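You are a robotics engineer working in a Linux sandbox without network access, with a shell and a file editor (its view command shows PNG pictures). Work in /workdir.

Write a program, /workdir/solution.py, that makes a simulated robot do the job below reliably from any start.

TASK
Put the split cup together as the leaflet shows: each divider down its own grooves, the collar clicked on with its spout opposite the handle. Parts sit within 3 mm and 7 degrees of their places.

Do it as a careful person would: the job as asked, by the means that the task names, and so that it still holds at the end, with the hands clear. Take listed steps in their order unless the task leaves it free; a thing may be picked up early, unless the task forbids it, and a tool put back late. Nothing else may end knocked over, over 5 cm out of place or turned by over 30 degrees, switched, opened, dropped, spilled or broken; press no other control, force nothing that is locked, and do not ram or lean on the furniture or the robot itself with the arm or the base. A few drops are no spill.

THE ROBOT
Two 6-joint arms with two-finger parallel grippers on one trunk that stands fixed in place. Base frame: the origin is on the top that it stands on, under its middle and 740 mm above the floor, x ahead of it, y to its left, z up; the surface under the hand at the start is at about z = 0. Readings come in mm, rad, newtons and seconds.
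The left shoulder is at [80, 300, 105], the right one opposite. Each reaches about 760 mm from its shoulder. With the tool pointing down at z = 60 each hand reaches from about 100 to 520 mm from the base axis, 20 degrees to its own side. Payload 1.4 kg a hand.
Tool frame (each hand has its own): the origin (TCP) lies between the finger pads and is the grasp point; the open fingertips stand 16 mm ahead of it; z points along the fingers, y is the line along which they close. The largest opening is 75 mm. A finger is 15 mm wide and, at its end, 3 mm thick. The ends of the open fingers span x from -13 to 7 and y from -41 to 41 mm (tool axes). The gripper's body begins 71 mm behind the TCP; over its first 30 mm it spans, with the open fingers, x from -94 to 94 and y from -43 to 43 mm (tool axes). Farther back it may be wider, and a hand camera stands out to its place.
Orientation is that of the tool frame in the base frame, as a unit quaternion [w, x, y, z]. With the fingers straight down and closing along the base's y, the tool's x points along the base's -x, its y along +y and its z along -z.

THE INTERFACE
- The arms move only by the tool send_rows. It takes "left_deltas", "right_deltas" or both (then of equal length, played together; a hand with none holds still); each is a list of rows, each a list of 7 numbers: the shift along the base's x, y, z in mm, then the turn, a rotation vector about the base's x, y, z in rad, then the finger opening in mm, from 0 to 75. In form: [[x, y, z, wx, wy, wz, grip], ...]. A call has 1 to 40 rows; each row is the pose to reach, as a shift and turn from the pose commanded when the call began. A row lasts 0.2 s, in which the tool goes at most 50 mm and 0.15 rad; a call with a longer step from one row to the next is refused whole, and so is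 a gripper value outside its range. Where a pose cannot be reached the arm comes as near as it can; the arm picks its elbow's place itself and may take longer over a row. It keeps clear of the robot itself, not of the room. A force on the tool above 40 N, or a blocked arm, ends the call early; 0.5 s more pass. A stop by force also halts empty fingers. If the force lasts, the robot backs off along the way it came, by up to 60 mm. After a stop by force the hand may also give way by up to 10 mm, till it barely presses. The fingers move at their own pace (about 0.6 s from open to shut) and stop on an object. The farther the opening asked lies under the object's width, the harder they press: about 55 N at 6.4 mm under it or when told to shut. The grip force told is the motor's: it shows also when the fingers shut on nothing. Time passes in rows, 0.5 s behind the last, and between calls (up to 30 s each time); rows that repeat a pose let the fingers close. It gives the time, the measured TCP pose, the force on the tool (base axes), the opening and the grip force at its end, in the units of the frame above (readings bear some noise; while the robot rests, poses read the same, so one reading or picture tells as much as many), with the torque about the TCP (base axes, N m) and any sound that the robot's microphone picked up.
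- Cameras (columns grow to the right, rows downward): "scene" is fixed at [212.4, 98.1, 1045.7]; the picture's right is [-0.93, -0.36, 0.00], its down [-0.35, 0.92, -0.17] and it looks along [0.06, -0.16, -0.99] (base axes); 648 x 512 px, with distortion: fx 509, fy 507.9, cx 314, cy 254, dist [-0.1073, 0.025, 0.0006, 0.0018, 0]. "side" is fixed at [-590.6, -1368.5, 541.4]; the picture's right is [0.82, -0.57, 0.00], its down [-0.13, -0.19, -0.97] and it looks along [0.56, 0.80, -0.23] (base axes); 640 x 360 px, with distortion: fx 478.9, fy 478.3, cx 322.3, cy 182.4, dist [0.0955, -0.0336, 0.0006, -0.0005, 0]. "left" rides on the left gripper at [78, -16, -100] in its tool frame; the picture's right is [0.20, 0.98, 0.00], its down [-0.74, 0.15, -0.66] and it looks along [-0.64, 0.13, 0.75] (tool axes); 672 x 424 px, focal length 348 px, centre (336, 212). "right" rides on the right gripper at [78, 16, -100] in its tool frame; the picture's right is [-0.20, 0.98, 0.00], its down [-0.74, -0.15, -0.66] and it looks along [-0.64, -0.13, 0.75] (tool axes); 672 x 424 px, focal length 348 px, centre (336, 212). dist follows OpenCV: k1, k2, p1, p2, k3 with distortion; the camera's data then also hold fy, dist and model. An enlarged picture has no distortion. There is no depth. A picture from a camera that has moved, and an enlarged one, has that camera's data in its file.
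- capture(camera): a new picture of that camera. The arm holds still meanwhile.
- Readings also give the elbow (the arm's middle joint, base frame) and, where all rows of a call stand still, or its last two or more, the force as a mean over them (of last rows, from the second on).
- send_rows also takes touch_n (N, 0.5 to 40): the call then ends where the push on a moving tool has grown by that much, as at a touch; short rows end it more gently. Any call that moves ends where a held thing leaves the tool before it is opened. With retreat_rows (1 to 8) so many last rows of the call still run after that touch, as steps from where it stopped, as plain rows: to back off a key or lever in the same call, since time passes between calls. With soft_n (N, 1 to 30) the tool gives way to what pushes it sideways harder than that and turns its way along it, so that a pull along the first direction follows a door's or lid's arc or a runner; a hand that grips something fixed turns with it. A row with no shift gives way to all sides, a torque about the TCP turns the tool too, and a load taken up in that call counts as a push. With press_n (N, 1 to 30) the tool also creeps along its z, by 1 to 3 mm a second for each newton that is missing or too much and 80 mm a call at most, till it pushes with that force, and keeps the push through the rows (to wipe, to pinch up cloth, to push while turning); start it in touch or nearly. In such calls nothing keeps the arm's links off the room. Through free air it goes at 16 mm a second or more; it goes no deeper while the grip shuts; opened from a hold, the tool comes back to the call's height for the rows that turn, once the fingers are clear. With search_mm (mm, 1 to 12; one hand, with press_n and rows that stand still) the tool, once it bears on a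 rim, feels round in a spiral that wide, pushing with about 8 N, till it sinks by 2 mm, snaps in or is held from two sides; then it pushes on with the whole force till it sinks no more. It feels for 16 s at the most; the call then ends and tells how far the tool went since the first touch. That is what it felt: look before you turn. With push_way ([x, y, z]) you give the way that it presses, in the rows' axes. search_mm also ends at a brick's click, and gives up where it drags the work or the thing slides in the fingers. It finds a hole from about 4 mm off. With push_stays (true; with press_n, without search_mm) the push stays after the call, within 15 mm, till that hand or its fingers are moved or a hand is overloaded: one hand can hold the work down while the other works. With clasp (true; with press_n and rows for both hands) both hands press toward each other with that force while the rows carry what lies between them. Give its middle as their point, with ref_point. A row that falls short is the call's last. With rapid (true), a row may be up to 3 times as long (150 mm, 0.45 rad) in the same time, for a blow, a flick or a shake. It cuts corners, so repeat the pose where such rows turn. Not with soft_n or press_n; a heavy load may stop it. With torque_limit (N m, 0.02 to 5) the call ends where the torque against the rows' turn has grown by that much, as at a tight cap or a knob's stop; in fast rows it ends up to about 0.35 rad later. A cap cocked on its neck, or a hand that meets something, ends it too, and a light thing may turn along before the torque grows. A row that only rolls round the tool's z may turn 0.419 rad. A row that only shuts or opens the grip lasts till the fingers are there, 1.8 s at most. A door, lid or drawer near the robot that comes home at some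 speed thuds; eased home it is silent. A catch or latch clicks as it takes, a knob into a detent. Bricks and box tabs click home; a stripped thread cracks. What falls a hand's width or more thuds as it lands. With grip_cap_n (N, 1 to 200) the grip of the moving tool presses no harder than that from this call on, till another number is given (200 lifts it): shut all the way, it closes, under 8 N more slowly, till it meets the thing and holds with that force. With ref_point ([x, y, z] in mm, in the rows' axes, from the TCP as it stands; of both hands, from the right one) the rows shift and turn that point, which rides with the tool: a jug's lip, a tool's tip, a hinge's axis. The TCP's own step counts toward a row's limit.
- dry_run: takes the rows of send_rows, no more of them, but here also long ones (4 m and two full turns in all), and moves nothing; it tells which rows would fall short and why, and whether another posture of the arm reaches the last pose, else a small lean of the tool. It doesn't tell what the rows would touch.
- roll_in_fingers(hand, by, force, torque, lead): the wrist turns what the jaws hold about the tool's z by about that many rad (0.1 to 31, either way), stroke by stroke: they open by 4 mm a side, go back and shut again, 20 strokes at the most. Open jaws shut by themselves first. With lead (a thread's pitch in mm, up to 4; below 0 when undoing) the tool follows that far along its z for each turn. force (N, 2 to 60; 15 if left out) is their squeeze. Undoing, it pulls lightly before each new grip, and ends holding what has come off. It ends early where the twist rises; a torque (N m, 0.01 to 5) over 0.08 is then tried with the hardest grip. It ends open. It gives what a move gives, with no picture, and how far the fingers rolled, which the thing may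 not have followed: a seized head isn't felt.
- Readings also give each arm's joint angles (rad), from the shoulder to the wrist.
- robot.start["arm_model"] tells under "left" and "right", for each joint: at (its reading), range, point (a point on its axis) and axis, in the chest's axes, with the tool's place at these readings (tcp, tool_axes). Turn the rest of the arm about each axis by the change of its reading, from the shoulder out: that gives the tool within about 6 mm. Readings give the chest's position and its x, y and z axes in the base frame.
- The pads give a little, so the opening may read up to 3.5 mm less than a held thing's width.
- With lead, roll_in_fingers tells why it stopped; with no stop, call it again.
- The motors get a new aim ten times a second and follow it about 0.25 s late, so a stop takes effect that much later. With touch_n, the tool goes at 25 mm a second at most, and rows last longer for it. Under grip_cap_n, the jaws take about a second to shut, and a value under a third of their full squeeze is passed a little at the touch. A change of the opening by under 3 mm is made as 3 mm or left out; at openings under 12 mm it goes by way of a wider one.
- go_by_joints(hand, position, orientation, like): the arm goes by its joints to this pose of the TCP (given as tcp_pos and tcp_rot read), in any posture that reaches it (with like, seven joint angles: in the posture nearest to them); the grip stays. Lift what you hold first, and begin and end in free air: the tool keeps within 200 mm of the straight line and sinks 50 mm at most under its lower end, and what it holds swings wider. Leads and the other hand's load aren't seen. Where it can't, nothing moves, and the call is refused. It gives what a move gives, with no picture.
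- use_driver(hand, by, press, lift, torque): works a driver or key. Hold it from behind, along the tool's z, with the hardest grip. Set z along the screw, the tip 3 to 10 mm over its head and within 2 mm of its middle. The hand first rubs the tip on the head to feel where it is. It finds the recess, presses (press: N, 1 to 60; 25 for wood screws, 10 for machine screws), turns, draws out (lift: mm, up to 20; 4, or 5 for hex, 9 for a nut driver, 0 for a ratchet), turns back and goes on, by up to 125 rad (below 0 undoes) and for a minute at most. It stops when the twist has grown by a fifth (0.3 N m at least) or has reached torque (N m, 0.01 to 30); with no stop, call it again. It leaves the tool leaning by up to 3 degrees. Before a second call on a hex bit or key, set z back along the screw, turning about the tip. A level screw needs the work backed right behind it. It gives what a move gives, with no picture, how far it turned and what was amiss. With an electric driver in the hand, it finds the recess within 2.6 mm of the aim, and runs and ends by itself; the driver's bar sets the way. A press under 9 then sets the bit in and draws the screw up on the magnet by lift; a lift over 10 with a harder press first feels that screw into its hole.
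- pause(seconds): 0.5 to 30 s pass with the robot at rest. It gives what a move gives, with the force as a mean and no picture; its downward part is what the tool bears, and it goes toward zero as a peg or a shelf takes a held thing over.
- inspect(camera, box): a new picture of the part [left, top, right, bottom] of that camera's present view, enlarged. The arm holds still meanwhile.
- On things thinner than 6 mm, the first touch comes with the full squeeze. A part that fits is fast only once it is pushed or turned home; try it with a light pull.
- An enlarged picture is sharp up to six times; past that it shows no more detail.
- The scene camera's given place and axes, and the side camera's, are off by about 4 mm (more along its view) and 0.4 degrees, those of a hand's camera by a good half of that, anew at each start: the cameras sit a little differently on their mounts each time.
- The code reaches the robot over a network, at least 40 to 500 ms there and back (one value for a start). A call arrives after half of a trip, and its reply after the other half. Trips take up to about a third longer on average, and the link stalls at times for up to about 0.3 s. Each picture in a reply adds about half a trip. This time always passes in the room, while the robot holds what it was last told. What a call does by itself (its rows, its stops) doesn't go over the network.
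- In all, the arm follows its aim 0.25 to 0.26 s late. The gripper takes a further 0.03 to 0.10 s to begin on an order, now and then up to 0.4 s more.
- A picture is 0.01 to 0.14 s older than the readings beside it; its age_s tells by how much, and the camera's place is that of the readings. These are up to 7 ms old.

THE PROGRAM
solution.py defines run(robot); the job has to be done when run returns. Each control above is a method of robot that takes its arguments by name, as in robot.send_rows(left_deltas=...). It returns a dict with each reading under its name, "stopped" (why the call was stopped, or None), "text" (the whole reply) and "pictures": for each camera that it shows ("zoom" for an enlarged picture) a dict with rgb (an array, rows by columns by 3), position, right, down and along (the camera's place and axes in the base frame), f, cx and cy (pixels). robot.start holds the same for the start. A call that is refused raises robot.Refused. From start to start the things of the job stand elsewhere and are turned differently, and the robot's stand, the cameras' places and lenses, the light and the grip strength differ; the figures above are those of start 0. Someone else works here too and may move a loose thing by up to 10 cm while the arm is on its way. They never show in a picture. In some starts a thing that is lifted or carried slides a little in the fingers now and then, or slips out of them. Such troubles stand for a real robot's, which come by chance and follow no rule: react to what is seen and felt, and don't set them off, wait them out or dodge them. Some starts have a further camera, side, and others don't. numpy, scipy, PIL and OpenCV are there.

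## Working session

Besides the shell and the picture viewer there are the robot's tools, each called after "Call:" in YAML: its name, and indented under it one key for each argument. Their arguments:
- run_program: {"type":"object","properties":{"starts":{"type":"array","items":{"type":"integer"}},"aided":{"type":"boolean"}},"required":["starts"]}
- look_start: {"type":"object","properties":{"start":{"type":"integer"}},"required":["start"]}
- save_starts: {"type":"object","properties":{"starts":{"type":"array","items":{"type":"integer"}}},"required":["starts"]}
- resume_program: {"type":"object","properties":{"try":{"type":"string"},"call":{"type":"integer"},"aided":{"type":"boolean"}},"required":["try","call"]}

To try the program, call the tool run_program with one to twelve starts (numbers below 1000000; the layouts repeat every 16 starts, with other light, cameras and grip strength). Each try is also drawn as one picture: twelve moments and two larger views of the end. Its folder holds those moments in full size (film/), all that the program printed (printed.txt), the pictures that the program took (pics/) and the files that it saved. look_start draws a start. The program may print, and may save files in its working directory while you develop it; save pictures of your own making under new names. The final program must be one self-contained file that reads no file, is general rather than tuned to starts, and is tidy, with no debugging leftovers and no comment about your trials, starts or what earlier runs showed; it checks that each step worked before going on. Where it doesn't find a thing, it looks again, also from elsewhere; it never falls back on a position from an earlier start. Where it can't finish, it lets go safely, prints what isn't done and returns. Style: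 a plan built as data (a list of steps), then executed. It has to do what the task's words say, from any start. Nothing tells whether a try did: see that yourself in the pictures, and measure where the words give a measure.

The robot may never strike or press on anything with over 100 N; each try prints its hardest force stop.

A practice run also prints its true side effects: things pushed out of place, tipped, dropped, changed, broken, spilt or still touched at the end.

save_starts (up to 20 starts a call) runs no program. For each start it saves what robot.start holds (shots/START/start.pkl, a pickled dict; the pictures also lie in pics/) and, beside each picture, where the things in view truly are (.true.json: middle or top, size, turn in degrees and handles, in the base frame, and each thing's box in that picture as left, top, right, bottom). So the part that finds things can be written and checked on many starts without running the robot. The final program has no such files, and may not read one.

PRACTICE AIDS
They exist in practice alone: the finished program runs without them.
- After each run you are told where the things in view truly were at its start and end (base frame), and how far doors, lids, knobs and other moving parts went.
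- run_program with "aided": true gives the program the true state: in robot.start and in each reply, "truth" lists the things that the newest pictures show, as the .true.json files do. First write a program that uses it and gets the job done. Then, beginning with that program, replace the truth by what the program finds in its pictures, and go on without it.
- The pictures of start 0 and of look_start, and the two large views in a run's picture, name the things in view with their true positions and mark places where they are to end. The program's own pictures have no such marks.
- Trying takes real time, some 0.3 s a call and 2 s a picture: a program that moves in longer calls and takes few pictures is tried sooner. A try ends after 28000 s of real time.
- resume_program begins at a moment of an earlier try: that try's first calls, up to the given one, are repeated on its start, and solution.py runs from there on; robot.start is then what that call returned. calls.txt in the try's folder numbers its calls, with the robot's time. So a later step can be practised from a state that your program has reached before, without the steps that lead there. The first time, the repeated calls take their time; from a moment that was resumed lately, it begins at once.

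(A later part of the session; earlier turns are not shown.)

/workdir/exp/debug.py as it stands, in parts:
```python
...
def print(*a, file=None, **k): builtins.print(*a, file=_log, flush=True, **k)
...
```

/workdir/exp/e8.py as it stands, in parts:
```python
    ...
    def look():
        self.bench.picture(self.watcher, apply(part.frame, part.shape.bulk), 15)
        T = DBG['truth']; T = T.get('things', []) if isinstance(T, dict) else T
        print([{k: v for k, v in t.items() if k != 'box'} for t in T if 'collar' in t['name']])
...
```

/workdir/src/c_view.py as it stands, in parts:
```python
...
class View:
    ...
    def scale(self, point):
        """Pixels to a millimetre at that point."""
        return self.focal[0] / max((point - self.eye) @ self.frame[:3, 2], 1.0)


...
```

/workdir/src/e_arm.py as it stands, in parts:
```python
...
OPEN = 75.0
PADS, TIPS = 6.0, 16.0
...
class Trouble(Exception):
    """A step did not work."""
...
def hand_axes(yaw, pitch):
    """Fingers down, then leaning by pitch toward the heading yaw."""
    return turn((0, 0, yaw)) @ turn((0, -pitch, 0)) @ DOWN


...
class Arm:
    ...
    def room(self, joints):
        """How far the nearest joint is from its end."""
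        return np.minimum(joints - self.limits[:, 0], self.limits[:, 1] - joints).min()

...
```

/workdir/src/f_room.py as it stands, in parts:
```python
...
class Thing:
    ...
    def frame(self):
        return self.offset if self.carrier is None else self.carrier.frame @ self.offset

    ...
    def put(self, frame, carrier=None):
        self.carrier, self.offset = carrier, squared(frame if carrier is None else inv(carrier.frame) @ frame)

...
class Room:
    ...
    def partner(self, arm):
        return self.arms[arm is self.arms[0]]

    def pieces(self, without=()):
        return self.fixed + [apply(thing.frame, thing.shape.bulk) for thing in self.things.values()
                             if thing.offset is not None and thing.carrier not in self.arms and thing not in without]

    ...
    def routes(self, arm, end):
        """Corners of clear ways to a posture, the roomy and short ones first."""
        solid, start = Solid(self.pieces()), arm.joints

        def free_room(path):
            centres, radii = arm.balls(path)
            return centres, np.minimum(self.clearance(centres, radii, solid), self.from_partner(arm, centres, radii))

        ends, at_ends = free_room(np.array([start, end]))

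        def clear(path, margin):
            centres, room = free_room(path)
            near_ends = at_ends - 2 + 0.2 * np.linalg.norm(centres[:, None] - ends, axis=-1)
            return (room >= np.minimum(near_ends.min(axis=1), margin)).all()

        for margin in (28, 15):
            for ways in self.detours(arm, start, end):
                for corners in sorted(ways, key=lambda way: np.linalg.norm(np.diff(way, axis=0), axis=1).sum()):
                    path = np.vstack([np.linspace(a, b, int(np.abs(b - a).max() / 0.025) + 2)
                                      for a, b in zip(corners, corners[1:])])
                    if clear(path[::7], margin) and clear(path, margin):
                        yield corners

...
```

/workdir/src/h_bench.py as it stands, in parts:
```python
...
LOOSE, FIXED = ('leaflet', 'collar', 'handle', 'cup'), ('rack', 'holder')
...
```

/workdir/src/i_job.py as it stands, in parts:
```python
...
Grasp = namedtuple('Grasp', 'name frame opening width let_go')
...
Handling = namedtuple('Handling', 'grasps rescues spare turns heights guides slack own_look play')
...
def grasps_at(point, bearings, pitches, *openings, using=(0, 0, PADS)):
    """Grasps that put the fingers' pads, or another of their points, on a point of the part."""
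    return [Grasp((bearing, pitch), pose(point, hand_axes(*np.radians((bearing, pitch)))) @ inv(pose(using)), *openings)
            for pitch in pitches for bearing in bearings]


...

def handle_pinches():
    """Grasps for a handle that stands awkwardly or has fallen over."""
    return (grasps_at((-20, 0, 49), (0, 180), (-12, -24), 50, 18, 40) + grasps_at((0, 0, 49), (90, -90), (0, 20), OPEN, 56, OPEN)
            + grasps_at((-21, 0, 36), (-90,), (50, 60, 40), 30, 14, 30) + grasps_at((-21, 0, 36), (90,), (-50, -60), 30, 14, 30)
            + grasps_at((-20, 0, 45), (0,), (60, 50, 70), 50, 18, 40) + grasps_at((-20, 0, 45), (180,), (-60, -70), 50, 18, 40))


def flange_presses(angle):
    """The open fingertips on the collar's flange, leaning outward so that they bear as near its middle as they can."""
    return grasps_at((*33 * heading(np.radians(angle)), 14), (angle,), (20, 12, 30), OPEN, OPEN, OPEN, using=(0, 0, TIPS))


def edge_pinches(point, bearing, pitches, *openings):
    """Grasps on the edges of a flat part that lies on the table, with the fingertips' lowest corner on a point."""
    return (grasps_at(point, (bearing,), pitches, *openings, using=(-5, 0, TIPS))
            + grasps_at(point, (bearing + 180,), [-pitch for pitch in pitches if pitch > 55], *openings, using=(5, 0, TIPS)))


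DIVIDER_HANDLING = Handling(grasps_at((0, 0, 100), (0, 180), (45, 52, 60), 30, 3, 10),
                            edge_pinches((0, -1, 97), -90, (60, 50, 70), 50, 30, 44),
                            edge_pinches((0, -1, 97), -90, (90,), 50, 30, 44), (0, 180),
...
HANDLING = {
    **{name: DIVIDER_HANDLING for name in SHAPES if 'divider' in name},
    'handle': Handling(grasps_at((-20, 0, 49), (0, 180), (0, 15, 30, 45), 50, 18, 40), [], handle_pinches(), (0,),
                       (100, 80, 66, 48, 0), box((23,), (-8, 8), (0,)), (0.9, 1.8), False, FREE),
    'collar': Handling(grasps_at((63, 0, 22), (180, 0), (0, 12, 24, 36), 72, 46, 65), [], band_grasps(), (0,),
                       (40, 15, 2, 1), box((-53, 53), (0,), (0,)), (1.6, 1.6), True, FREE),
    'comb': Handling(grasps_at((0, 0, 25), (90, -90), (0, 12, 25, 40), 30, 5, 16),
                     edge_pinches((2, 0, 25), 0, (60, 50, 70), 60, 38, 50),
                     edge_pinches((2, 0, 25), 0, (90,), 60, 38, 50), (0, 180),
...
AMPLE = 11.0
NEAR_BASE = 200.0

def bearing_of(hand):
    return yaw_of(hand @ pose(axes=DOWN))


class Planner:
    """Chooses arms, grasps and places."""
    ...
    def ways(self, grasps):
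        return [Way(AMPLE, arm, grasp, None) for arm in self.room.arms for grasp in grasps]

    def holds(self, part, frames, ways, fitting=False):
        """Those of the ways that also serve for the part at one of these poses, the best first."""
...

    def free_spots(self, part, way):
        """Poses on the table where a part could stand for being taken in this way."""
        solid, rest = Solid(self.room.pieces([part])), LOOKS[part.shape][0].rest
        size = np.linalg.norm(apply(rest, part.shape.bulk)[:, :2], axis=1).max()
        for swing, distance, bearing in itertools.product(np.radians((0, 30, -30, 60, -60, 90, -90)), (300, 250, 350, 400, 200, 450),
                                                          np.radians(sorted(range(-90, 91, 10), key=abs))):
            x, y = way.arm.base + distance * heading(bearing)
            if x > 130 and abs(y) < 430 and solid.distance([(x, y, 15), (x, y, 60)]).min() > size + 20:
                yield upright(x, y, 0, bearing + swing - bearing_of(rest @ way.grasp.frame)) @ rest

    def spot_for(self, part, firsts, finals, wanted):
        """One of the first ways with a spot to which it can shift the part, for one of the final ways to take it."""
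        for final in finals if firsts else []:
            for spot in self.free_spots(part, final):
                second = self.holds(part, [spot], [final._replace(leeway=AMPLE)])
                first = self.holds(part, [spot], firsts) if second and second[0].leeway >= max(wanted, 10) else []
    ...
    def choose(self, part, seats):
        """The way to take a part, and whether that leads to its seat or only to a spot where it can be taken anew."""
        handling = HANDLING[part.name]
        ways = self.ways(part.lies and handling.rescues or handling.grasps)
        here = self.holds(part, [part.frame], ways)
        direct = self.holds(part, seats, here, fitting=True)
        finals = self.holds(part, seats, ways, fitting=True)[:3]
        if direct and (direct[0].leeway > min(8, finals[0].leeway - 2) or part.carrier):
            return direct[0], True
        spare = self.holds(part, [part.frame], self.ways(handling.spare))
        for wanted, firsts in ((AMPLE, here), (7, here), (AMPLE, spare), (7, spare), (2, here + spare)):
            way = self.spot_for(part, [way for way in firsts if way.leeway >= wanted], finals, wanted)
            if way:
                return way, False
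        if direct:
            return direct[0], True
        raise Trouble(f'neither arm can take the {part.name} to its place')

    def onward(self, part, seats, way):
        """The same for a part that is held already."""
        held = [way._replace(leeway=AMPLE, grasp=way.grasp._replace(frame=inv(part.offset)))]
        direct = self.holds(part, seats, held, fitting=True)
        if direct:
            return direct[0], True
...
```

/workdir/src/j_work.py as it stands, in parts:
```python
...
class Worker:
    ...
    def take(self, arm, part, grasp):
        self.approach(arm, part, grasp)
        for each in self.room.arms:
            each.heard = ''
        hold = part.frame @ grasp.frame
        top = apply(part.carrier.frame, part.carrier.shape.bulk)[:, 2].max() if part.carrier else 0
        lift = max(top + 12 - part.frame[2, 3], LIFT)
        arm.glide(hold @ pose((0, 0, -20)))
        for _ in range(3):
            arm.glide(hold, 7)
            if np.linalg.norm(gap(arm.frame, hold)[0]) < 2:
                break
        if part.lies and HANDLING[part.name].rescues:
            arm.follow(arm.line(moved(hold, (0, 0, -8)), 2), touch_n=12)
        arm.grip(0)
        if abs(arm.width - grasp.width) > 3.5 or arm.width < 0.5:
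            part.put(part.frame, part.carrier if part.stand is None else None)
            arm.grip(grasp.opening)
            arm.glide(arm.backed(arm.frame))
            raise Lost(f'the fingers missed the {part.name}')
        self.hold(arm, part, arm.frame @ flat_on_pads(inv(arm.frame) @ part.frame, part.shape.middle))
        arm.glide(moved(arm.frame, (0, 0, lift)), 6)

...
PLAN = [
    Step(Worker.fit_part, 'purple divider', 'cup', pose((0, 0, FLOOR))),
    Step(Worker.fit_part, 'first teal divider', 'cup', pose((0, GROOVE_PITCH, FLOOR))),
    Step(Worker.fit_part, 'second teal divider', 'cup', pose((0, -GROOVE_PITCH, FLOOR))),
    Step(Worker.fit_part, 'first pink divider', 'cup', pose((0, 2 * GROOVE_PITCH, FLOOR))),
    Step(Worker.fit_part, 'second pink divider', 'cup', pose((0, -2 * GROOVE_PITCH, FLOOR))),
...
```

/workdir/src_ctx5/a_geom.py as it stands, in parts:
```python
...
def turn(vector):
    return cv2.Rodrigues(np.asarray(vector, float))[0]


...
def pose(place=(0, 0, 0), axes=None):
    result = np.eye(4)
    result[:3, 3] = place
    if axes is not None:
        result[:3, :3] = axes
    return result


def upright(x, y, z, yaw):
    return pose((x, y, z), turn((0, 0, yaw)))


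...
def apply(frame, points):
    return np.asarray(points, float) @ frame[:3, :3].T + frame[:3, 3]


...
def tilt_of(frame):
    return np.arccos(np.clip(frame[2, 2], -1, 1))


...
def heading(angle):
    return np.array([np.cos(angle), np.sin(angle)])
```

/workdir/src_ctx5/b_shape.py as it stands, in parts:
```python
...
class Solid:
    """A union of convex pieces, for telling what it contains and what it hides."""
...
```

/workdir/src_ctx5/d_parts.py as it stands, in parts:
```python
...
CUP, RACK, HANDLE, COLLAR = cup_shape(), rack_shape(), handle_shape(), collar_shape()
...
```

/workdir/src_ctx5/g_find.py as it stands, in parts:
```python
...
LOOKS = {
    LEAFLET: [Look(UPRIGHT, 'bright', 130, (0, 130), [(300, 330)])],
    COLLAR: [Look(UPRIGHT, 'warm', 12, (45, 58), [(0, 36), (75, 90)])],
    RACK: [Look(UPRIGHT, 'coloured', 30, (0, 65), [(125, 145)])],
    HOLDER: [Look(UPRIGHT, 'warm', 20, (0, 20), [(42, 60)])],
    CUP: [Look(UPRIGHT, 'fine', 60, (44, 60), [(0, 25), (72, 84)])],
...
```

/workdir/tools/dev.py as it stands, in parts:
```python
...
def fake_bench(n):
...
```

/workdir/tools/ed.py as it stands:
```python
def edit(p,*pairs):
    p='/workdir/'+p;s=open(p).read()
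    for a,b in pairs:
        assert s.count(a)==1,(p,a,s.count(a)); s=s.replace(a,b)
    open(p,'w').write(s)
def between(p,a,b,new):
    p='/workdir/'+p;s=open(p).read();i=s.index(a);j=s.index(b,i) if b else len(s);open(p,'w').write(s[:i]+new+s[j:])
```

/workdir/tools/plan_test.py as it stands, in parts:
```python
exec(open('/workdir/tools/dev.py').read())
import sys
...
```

View /workdir/v/m.png

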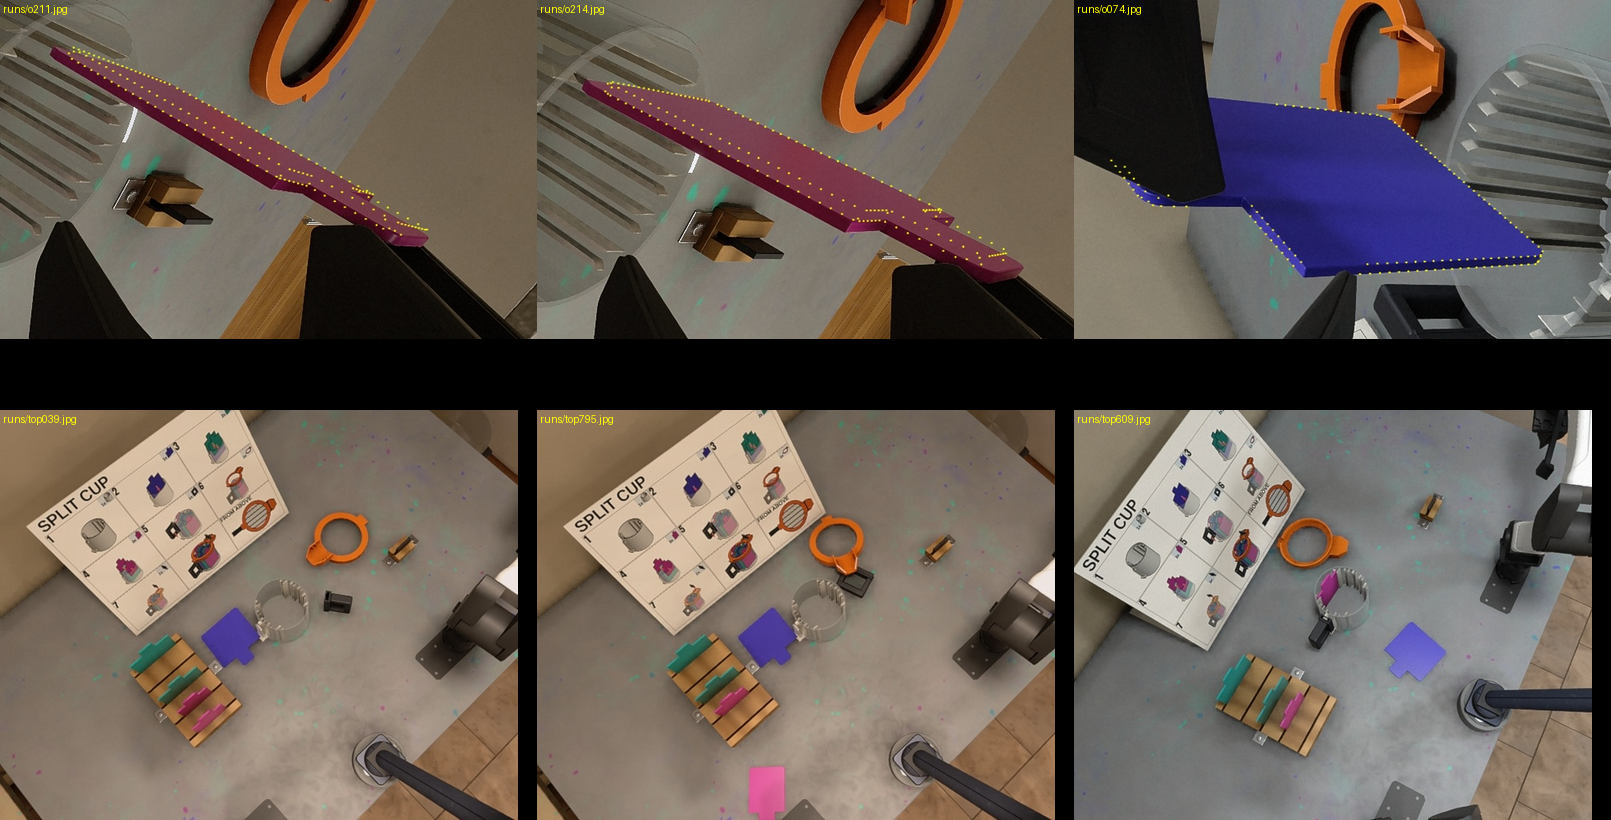

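```bash
cd /workdir && python3 - <<'EOF'
exec(open('/workdir/tools/ed.py').read())
edit('src/c_view.py',
("return self.focal[0] / max((point - self.eye) @ self.frame[:3, 2], 1.0)","return self.focal[0] / max((point - self.eye) @ self.frame[:3, 2], 60.0)"))
edit('src/f_room.py',("for margin in (28, 15):","for margin in (28, 15, 4):"))
edit('src/i_job.py',
('NEAR_BASE = 200.0','NEAR_BASE = 175.0'),
('''    def free_spots(self, part, way):
        """Poses on the table where a part could stand for being taken in this way."""
        solid, rest = Solid(self.room.pieces([part])), LOOKS[part.shape][0].rest
        size = np.linalg.norm(apply(rest, part.shape.bulk)[:, :2], axis=1).max()
        for swing, distance, bearing in itertools.product(np.radians((0, 30, -30, 60, -60, 90, -90)), (300, 250, 350, 400, 200, 450),
                                                          np.radians(sorted(range(-90, 91, 10), key=abs))):
            x, y = way.arm.base + distance * heading(bearing)
            if x > 130 and abs(y) < 430 and solid.distance([(x, y, 15), (x, y, 60)]).min() > size + 20:
                yield upright(x, y, 0, bearing + swing - bearing_of(rest @ way.grasp.frame)) @ rest

    def spot_for(self, part, firsts, finals, wanted):
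        """One of the first ways with a spot to which it can shift the part, for one of the final ways to take it."""
        for final in finals if firsts else []:
            for spot in self.free_spots(part, final):
''','''    def free_spots(self, part, way, rest=None):
        """Poses on the table where a part could rest for being taken in this way."""
        solid, rest = Solid(self.room.pieces([part])), LOOKS[part.shape][0].rest if rest is None else rest
        size = np.linalg.norm(apply(rest, part.shape.bulk)[:, :2], axis=1).max()
        swings, bearings = np.radians((0, 30, -30, 60, -60, 90, -90)), np.radians(sorted(range(-90, 91, 10), key=abs))
        for swing, distance, bearing in itertools.product(swings, (300, 250, 350, 400, 450), bearings):
            x, y = way.arm.base + distance * heading(bearing)
            if (x > 130 and abs(y) < 430 and np.linalg.norm((x, y) - self.room.partner(way.arm).base) > NEAR_BASE + 20
                    and solid.distance([(x, y, 15), (x, y, 60)]).min() > size + 20):
                yield upright(x, y, 0, bearing + swing - bearing_of(rest @ way.grasp.frame)) @ rest

    def spot_for(self, part, firsts, finals, wanted, rest=None):
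        """One of the first ways with a spot to which it can shift the part, for one of the final ways to take it."""
        for final in finals if firsts else []:
            for spot in self.free_spots(part, final, rest):
'''),
('''        ways = self.ways(part.lies and handling.rescues or handling.grasps)
''','''        ways = self.ways(handling.rescues if part.lies and part.name not in LOOSE else handling.grasps)
'''),
('''        if direct:
            return direct[0], True
        raise Trouble(f'neither arm can take the {part.name} to its place')
''','''        if direct:
            return direct[0], True
        if part.lies and part.name in LOOSE:
            rest = max((look.rest for look in LOOKS[part.shape]), key=lambda rest: rest[2, :3] @ part.frame[2, :3])
            way = self.spot_for(part, here + spare, self.ways(handling.rescues), 2, rest)
            if way:
                return way, False
        raise Trouble(f'neither arm can take the {part.name} to its place')
'''),
('''        spare = self.holds(part, [part.frame], self.ways(handling.spare))
''','''        spare = self.holds(part, [part.frame], self.ways(handling.spare))
'''),
)
between('src/i_job.py','def handle_pinches():','def flange_presses','''def handle_shifts():
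    """Grasps for a handle that stands awkwardly or has fallen over."""
    return [*grasps_at((-20, 0, 49), (0, 180), (-12, -24), 50, 18, 40), *grasps_at((-20, 0, 45), (0,), (60, 70), 50, 18, 40),
            *grasps_at((0, 0, 49), (90, -90), (0, 20), OPEN, 56, OPEN), *HANDLE_UPENDS,
            *edge_pinches((0, -8, 32), -90, (90, 70), OPEN, 56, OPEN), *edge_pinches((-21, -8, 32), -90, (90,), 34, 14, 34),
            *[Grasp(('bar', yaw, z), pose((2, -8, z), turn((-np.pi / 2, 0, 0)) @ hand_axes(yaw, 0)) @ pose((0, 0, -TIPS)), 34, 11, 34)
              for yaw in (0, np.pi) for z in (5.5, 58)]]


''')
edit('src/i_job.py',
('''DIVIDER_HANDLING = Handling(''','''HANDLE_UPENDS = [*grasps_at((0, 0, 55), (90,), (-45, -52), OPEN, 56, OPEN), *grasps_at((0, 0, 55), (-90,), (56, 62), OPEN, 56, OPEN)]
DIVIDER_HANDLING = Handling('''),
('50, 18, 40), [], handle_pinches(), (0,),','50, 18, 40), HANDLE_UPENDS, handle_shifts(), (0,),'),
('(60, 50, 70), 50, 30, 44)','(60, 70), 50, 30, 44)'),
('(60, 50, 70), 60, 38, 50)','(60, 70), 60, 38, 50)'),
('''    return (grasps_at(point, (bearing,), pitches, *openings, using=(-5, 0, TIPS))
            + grasps_at(point, (bearing + 180,), [-pitch for pitch in pitches if pitch > 55], *openings, using=(5, 0, TIPS)))''',
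'''    return (grasps_at(point, (bearing,), pitches, *openings, using=(-5, 0, TIPS))
            + grasps_at(point, (bearing + 180,), [-pitch for pitch in pitches], *openings, using=(5, 0, TIPS)))'''),
('''    return [Grasp((bearing, pitch), pose''','''    return [Grasp((point, bearing, pitch), pose'''))
edit('src/j_work.py',("if part.lies and HANDLING[part.name].rescues:","if part.lies and part.name not in LOOSE:"))
EOF
cat > /tmp/h.py <<'EOF'
exec(open('/workdir/tools/dev.py').read())
import sys
rng=np.random.default_rng(int(sys.argv[1]))
for n,(x,y) in [(0,(311,70)),(21,(354,-159)),(4,(383,-204)),(8,(496,-202)),(1,(230,-230)),(3,(230,-60)),(5,(250,-240)),(1,(260,-60))]:
    b=fake_bench(n);w=Planner(b.room);part,base=b.things['handle'],b.things['cup'];st=PLAN[5]
    part.put(upright(x,y,0,rng.uniform(0,6.3))@LOOKS[HANDLE][1].rest);seats=[base.frame@st.seat];o='';t0=time.time()
    try:
        for k in range(5):
            (lee,arm,G,tg),fin=w.choose(part,seats);o+=f' [{lee:.0f}] {arm.side[0]} w{G.width} {G.name[1:]} '+('' if fin else f"-> {tg[:2,3].round()} {'lies' if tilt_of(tg)>.8 else 'up'};")
            part.put(tg,base if fin else None)
            if fin: break
    except Trouble as e: o+=str(e)
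    print(n,x,y,o,f'{time.time()-t0:.0f}s',flush=True)
EOF
timeout 550 python3 /tmp/h.py 1
```

```text
0 311 70 neither arm can take the handle to its place 0s
21 354 -159  [4] r w56 (90, -52) -> [ 214. -123.] up; [11] l w18 (0, 15)  20s
4 383 -204  [11] r w56 (-90, 90) -> [224.  12.] lies; [11] l w56 (90, -45) -> [360. 300.] up; [11] l w18 (0, 15)  46s
8 496 -202  [10] r w56 (90, -52) -> [ 214. -123.] up; [11] l w18 (0, 15)  17s
1 230 -230  [6] r w11 (0, 5.5) -> [ 392. -302.] lies; [11] r w56 (90, -52) -> [ 392. -302.] lies; [11] r w56 (90, -52) -> [ 392. -302.] lies; [11] r w56 (90, -52) -> [ 392. -302.] lies; [11] r w56 (90, -52) -> [ 392. -302.] lies; 84s
3 230 -60  [5] l w56 (90, -90) -> [387. 355.] lies; [11] l w56 (90, -45) -> [360. 300.] up; [11] l w18 (0, 15)  27s
5 250 -240  [11] r w11 (3.141592653589793, 5.5) -> [224.  12.] lies; [11] l w56 (90, -45) -> [360. 300.] up; [11] l w18 (0, 15)  43s
1 260 -60  [2] l w14 (-90, 90) -> [374. 272.] lies; [11] l w56 (90, -45) -> [392. 298.] lies; [11] l w56 (90, -45) -> [392. 298.] lies; [11] l w56 (90, -45) -> [392. 298.] lies; [11] l w56 (90, -45) -> [392. 298.] lies; 5s
```

```bash
cd /workdir && ls && wc -l src/*.py
```

```text
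exp
log.txt
pics
runs
shots
solution.py
src
src_ctx2
src_ctx3
src_ctx4
src_ctx5
start0
tools
v
   79 src/a_geom.py
  105 src/b_shape.py
  229 src/c_view.py
   89 src/d_parts.py
  290 src/e_arm.py
  141 src/f_room.py
  107 src/g_find.py
  191 src/h_bench.py
  228 src/i_job.py
  336 src/j_work.py
 1795 total
```

```bash
cd /workdir && cat src/i_job.py
```

```text
# ---------------------------------------------------------------- how each part is handled

# A grasp has a name, the tool's pose in the part's frame, and the opening before, while and after holding.
Grasp = namedtuple('Grasp', 'name frame opening width let_go')
# grasps serve to fit a part, rescues likewise once it lies on the table, spare ones only to shift it or stand it up.
# turns: the ways round in which it fits.
# heights: above its seat, where it arrives, is lined up, is checked and is let go.
# guides: its points that enter first; slack: how far off they may be lined up, along its x and y.
# own_look: whether the holding hand's camera can see it and its seat; play: how it may lie off in the hand.
Handling = namedtuple('Handling', 'grasps rescues spare turns heights guides slack own_look play')
LIFT = 31.0


def grasps_at(point, bearings, pitches, *openings, using=(0, 0, PADS)):
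    """Grasps that put the fingers' pads, or another of their points, on a point of the part."""
    return [Grasp((point, bearing, pitch), pose(point, hand_axes(*np.radians((bearing, pitch)))) @ inv(pose(using)), *openings)
            for pitch in pitches for bearing in bearings]


def band_grasps():
    return [grasp for angle in (60, -60, 90, -90, 125, -125) for grasp in
            grasps_at((*51.5 * heading(np.radians(angle)), 13), (angle + 90, angle - 90), (0, 20, 38), 40, 13, 34)]


def handle_shifts():
    """Grasps for a handle that stands awkwardly or has fallen over."""
    return [*grasps_at((-20, 0, 49), (0, 180), (-12, -24), 50, 18, 40), *grasps_at((-20, 0, 45), (0,), (60, 70), 50, 18, 40),
            *grasps_at((0, 0, 49), (90, -90), (0, 20), OPEN, 56, OPEN), *HANDLE_UPENDS,
            *edge_pinches((0, -8, 32), -90, (90, 70), OPEN, 56, OPEN), *edge_pinches((-21, -8, 32), -90, (90,), 34, 14, 34),
            *[Grasp(('bar', yaw, z), pose((2, -8, z), turn((-np.pi / 2, 0, 0)) @ hand_axes(yaw, 0)) @ pose((0, 0, -TIPS)), 34, 11, 34)
              for yaw in (0, np.pi) for z in (5.5, 58)]]


def flange_presses(angle):
    """The open fingertips on the collar's flange, leaning outward so that they bear as near its middle as they can."""
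    return grasps_at((*33 * heading(np.radians(angle)), 14), (angle,), (20, 12, 30), OPEN, OPEN, OPEN, using=(0, 0, TIPS))


def edge_pinches(point, bearing, pitches, *openings):
    """Grasps on the edges of a flat part that lies on the table, with the fingertips' lowest corner on a point."""
    return (grasps_at(point, (bearing,), pitches, *openings, using=(-5, 0, TIPS))
            + grasps_at(point, (bearing + 180,), [-pitch for pitch in pitches], *openings, using=(5, 0, TIPS)))


HANDLE_UPENDS = [*grasps_at((0, 0, 55), (90,), (-45, -52), OPEN, 56, OPEN), *grasps_at((0, 0, 55), (-90,), (56, 62), OPEN, 56, OPEN)]
DIVIDER_HANDLING = Handling(grasps_at((0, 0, 100), (0, 180), (45, 52, 60), 30, 3, 10),
                            edge_pinches((0, -1, 97), -90, (60, 70), 50, 30, 44),
                            edge_pinches((0, -1, 97), -90, (90,), 50, 30, 44), (0, 180),
                            (112, 96, 72, 1), box((-45, 45), (0,), (0,)), (2.0, 1.4), False, FREE)
HANDLING = {
    **{name: DIVIDER_HANDLING for name in SHAPES if 'divider' in name},
    'handle': Handling(grasps_at((-20, 0, 49), (0, 180), (0, 15, 30, 45), 50, 18, 40), HANDLE_UPENDS, handle_shifts(), (0,),
                       (100, 80, 66, 48, 0), box((23,), (-8, 8), (0,)), (0.9, 1.8), False, FREE),
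    'collar': Handling(grasps_at((63, 0, 22), (180, 0), (0, 12, 24, 36), 72, 46, 65), [], band_grasps(), (0,),
                       (40, 15, 2, 1), box((-53, 53), (0,), (0,)), (1.6, 1.6), True, FREE),
    'comb': Handling(grasps_at((0, 0, 25), (90, -90), (0, 12, 25, 40), 30, 5, 16),
                     edge_pinches((2, 0, 25), 0, (60, 70), 60, 38, 50),
                     edge_pinches((2, 0, 25), 0, (90,), 60, 38, 50), (0, 180),
                     (40, 19, 5, 0), box((0,), (-17, 17), (0,)), (1.8, 1.0), True, (2, 2, 2, 0.02, 0.002, 0.002)),
}
Way = namedtuple('Way', 'leeway arm grasp frame')
AMPLE = 11.0
NEAR_BASE = 175.0


def bearing_of(hand):
    return yaw_of(hand @ pose(axes=DOWN))


class Planner:
    """Chooses arms, grasps and places."""

    def __init__(self, room):
        self.room, self.setbacks = room, Counter()

    @staticmethod
    def postures(arm, hold, rise):
        """The arm backed off from a hold, at it, and raised from it; None if one is out of reach."""
        raised = arm.posture(moved(hold, (0, 0, rise)))
        at = None if raised is None else arm.posture(hold, raised)
        back = None if at is None else arm.posture(arm.backed(hold, seed=at), at)
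        return None if back is None else np.array([back, at, raised])

    def leeway(self, arm, hold, rise, opening, solid):
        """The least room, in mm, that the arm has for working at a hold."""
        postures = self.postures(arm, hold, rise)
        if postures is None:
            return -np.inf
        balls = arm.balls(postures, opening)
        room = np.minimum(self.room.clearance(*balls, solid),
                          self.room.from_partner(arm, *balls, self.room.rests[self.room.partner(arm)]) - 8)
        room[:, FINGERTIP_BALLS] += 16
        least = min(room[:, :ARM_BALLS].min(), 120 * min(map(arm.room, postures)),
                    26 * (postures[:, ELBOW].min() - ELBOW_STRAIGHT) ** 2)
        if least > 2 and np.linalg.norm(hold[:2, 3] - arm.base) < NEAR_BASE:
            nearer = arm.posture(moved(hold, (*8 * unit(arm.base - hold[:2, 3]), 0)), postures[1], room=-1)
            if nearer is None or arm.meets_body([*postures, nearer]):
                return -np.inf
        return least

    def ways(self, grasps):
        return [Way(AMPLE, arm, grasp, None) for arm in self.room.arms for grasp in grasps]

    def holds(self, part, frames, ways, fitting=False):
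        """Those of the ways that also serve for the part at one of these poses, the best first."""
        solid, handling, found = Solid(self.room.pieces([part])), HANDLING[part.name], []
        for (before, arm, grasp, _), frame in itertools.product(ways, frames):
            needs = (handling.heights[0], grasp.let_go) if fitting else (LIFT, grasp.opening)
            leeway = self.leeway(arm, frame @ grasp.frame, *needs, solid)
            found.append(Way(min(before, leeway, AMPLE - 3 * self.setbacks[part, arm, grasp.name]), arm, grasp, frame))
        return sorted([way for way in found if way.leeway > 2], key=lambda way: -way.leeway)

    def free_spots(self, part, way, rest=None):
        """Poses on the table where a part could rest for being taken in this way."""
        solid, rest = Solid(self.room.pieces([part])), LOOKS[part.shape][0].rest if rest is None else rest
        size = np.linalg.norm(apply(rest, part.shape.bulk)[:, :2], axis=1).max()
        swings, bearings = np.radians((0, 30, -30, 60, -60, 90, -90)), np.radians(sorted(range(-90, 91, 10), key=abs))
        for swing, distance, bearing in itertools.product(swings, (300, 250, 350, 400, 450), bearings):
            x, y = way.arm.base + distance * heading(bearing)
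            if (x > 130 and abs(y) < 430 and np.linalg.norm((x, y) - self.room.partner(way.arm).base) > NEAR_BASE + 20
                    and solid.distance([(x, y, 15), (x, y, 60)]).min() > size + 20):
                yield upright(x, y, 0, bearing + swing - bearing_of(rest @ way.grasp.frame)) @ rest

    def spot_for(self, part, firsts, finals, wanted, rest=None):
        """One of the first ways with a spot to which it can shift the part, for one of the final ways to take it."""
        for final in finals if firsts else []:
            for spot in self.free_spots(part, final, rest):
                second = self.holds(part, [spot], [final._replace(leeway=AMPLE)])
                first = self.holds(part, [spot], firsts) if second and second[0].leeway >= max(wanted, 10) else []
                if first and first[0].leeway >= wanted:
                    return first[0]
        return None

    def choose(self, part, seats):
        """The way to take a part, and whether that leads to its seat or only to a spot where it can be taken anew."""
        handling = HANDLING[part.name]
        ways = self.ways(handling.rescues if part.lies and part.name not in LOOSE else handling.grasps)
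        here = self.holds(part, [part.frame], ways)
        direct = self.holds(part, seats, here, fitting=True)
        finals = self.holds(part, seats, ways, fitting=True)[:3]
        if direct and (direct[0].leeway > min(8, finals[0].leeway - 2) or part.carrier):
            return direct[0], True
        spare = self.holds(part, [part.frame], self.ways(handling.spare))
        for wanted, firsts in ((AMPLE, here), (7, here), (AMPLE, spare), (7, spare), (2, here + spare)):
            way = self.spot_for(part, [way for way in firsts if way.leeway >= wanted], finals, wanted)
            if way:
                return way, False
        if direct:
            return direct[0], True
        if part.lies and part.name in LOOSE:
            rest = max((look.rest for look in LOOKS[part.shape]), key=lambda rest: rest[2, :3] @ part.frame[2, :3])
            way = self.spot_for(part, here + spare, self.ways(handling.rescues), 2, rest)
            if way:
                return way, False
        raise Trouble(f'neither arm can take the {part.name} to its place')

    def onward(self, part, seats, way):
        """The same for a part that is held already."""
        held = [way._replace(leeway=AMPLE, grasp=way.grasp._replace(frame=inv(part.offset)))]
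        direct = self.holds(part, seats, held, fitting=True)
        if direct:
            return direct[0], True
        finals = self.holds(part, seats, self.ways(HANDLING[part.name].grasps), fitting=True)[:3]
        way = self.spot_for(part, held, finals, 2) if part.name in LOOSE else None
        if way is None:
            raise Trouble(f'the {part.name} cannot be brought to its place')
        return way, False

    def place_for(self, part, way):
        """Somewhere on the table to leave a held part."""
        held = way._replace(leeway=AMPLE, grasp=way.grasp._replace(name=None, frame=inv(part.offset)))
        for spot in self.free_spots(part, held):
            if self.holds(part, [spot], [held]):
                return spot
        raise Trouble(f'there is no place for the {part.name}')

    def presses(self, collar):
        """Ways to press on the collar's flange clear of its spout, those that lean away from their arm first."""
        def awkwardness(way):
            hold = way.frame @ way.grasp.frame
            return abs(wrap(bearing_of(hold) - np.arctan2(*(hold[:2, 3] - way.arm.base)[::-1]))) - 0.1 * way.leeway

        return sorted([way for angle in (0, 90, -90, 120, -120, 150, -150, 180)
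                       for way in self.holds(collar, [collar.frame], self.ways(flange_presses(angle)))[:1]], key=awkwardness)

    @staticmethod
    def sights(part, base, seat):
        """Points that have to be in view while a part is lined up over its seat."""
        hover = base.frame @ seat @ pose((0, 0, HANDLING[part.name].heights[1]))
        return np.vstack([apply(frame, shape.points[np.linspace(0, len(shape.points) - 1, 30).astype(int)])
                          for shape, frame in ((part.shape, hover), (base.shape, base.frame))])

    def merits(self, arm, joints, sights, bearing, postures):
        """How well the arm's camera, in each posture, shows these points, while the other hand points along the bearing."""
        tools, lens = arm.tools(joints), copy.copy(arm.camera)
        lens.frame = arm.mount
        local = (sights - tools[:, None, :3, 3]) @ tools[:, :3, :3]
        shown = lens.within(lens.project(local), 25)
        sight = (*sights.mean(axis=0)[:2], RIM + 10) - (tools @ arm.mount)[:, :3, 3]
        askew = np.abs(np.sin(np.arctan2(sight[:, 1], sight[:, 0]) - bearing))
        merits = (-25 * np.abs(askew - 0.85) - 0.08 * np.abs(np.linalg.norm(sight, axis=1) - 280)
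                  - 25 * np.abs(unit(sight)[:, 2] + 0.58))
        hopeful = np.flatnonzero((shown.mean(axis=1) > 0.8) & (askew > 0.4))
        hopeful = hopeful[np.argsort(-merits[hopeful])[:400]]
        result = np.full(len(joints), -np.inf)
        if len(hopeful):
            hidden = hand_solid(OPEN).hides(local[hopeful].reshape(-1, 3), arm.mount[:3, 3], 3.0).reshape(len(hopeful), -1)
            balls = arm.balls(joints[hopeful], OPEN)
            room = np.minimum(self.room.clearance(*balls, Solid(self.room.pieces())),
                              self.room.from_partner(arm, *balls, postures)).min(axis=1)
            result[hopeful] = merits[hopeful] + np.where(room > 12, room.clip(0, 35), -np.inf) + 80 * (shown[hopeful] & ~hidden).mean(axis=1)
        return result

    def lookout(self, arm, sights, bearing, postures):
        """A posture from which the arm's camera watches the other hand work, from the side; its present one if that will do."""
        toward = sights.mean(axis=0)[:2] - arm.base
        middle = np.array([arm.swing(toward), 0.0, 1.7, 0.8, 1.57, 0.0])
        joints = middle + self.room.random.uniform(-1, 1, (20000, 6)) * (1.3, 1.3, 1.2, 0.7, 0.8, 1.3)
        for size in (0.15, 0.08, 0.04, 0):
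            joints = np.clip(joints, arm.limits[:, 0] + 0.1, arm.limits[:, 1] - 0.1)
            merits = self.merits(arm, joints, sights, bearing, postures)
            best = joints[np.argsort(-merits)[:12]]
            joints = np.vstack([best, np.repeat(best, 30, axis=0) + self.room.random.normal(0, size, (360, 6))])
        present = self.merits(arm, arm.joints[None], sights, bearing, postures)[0]
        if np.isinf(merits.max()):
            return None
        return arm.joints if present > merits.max() - 12 else best[0]
```

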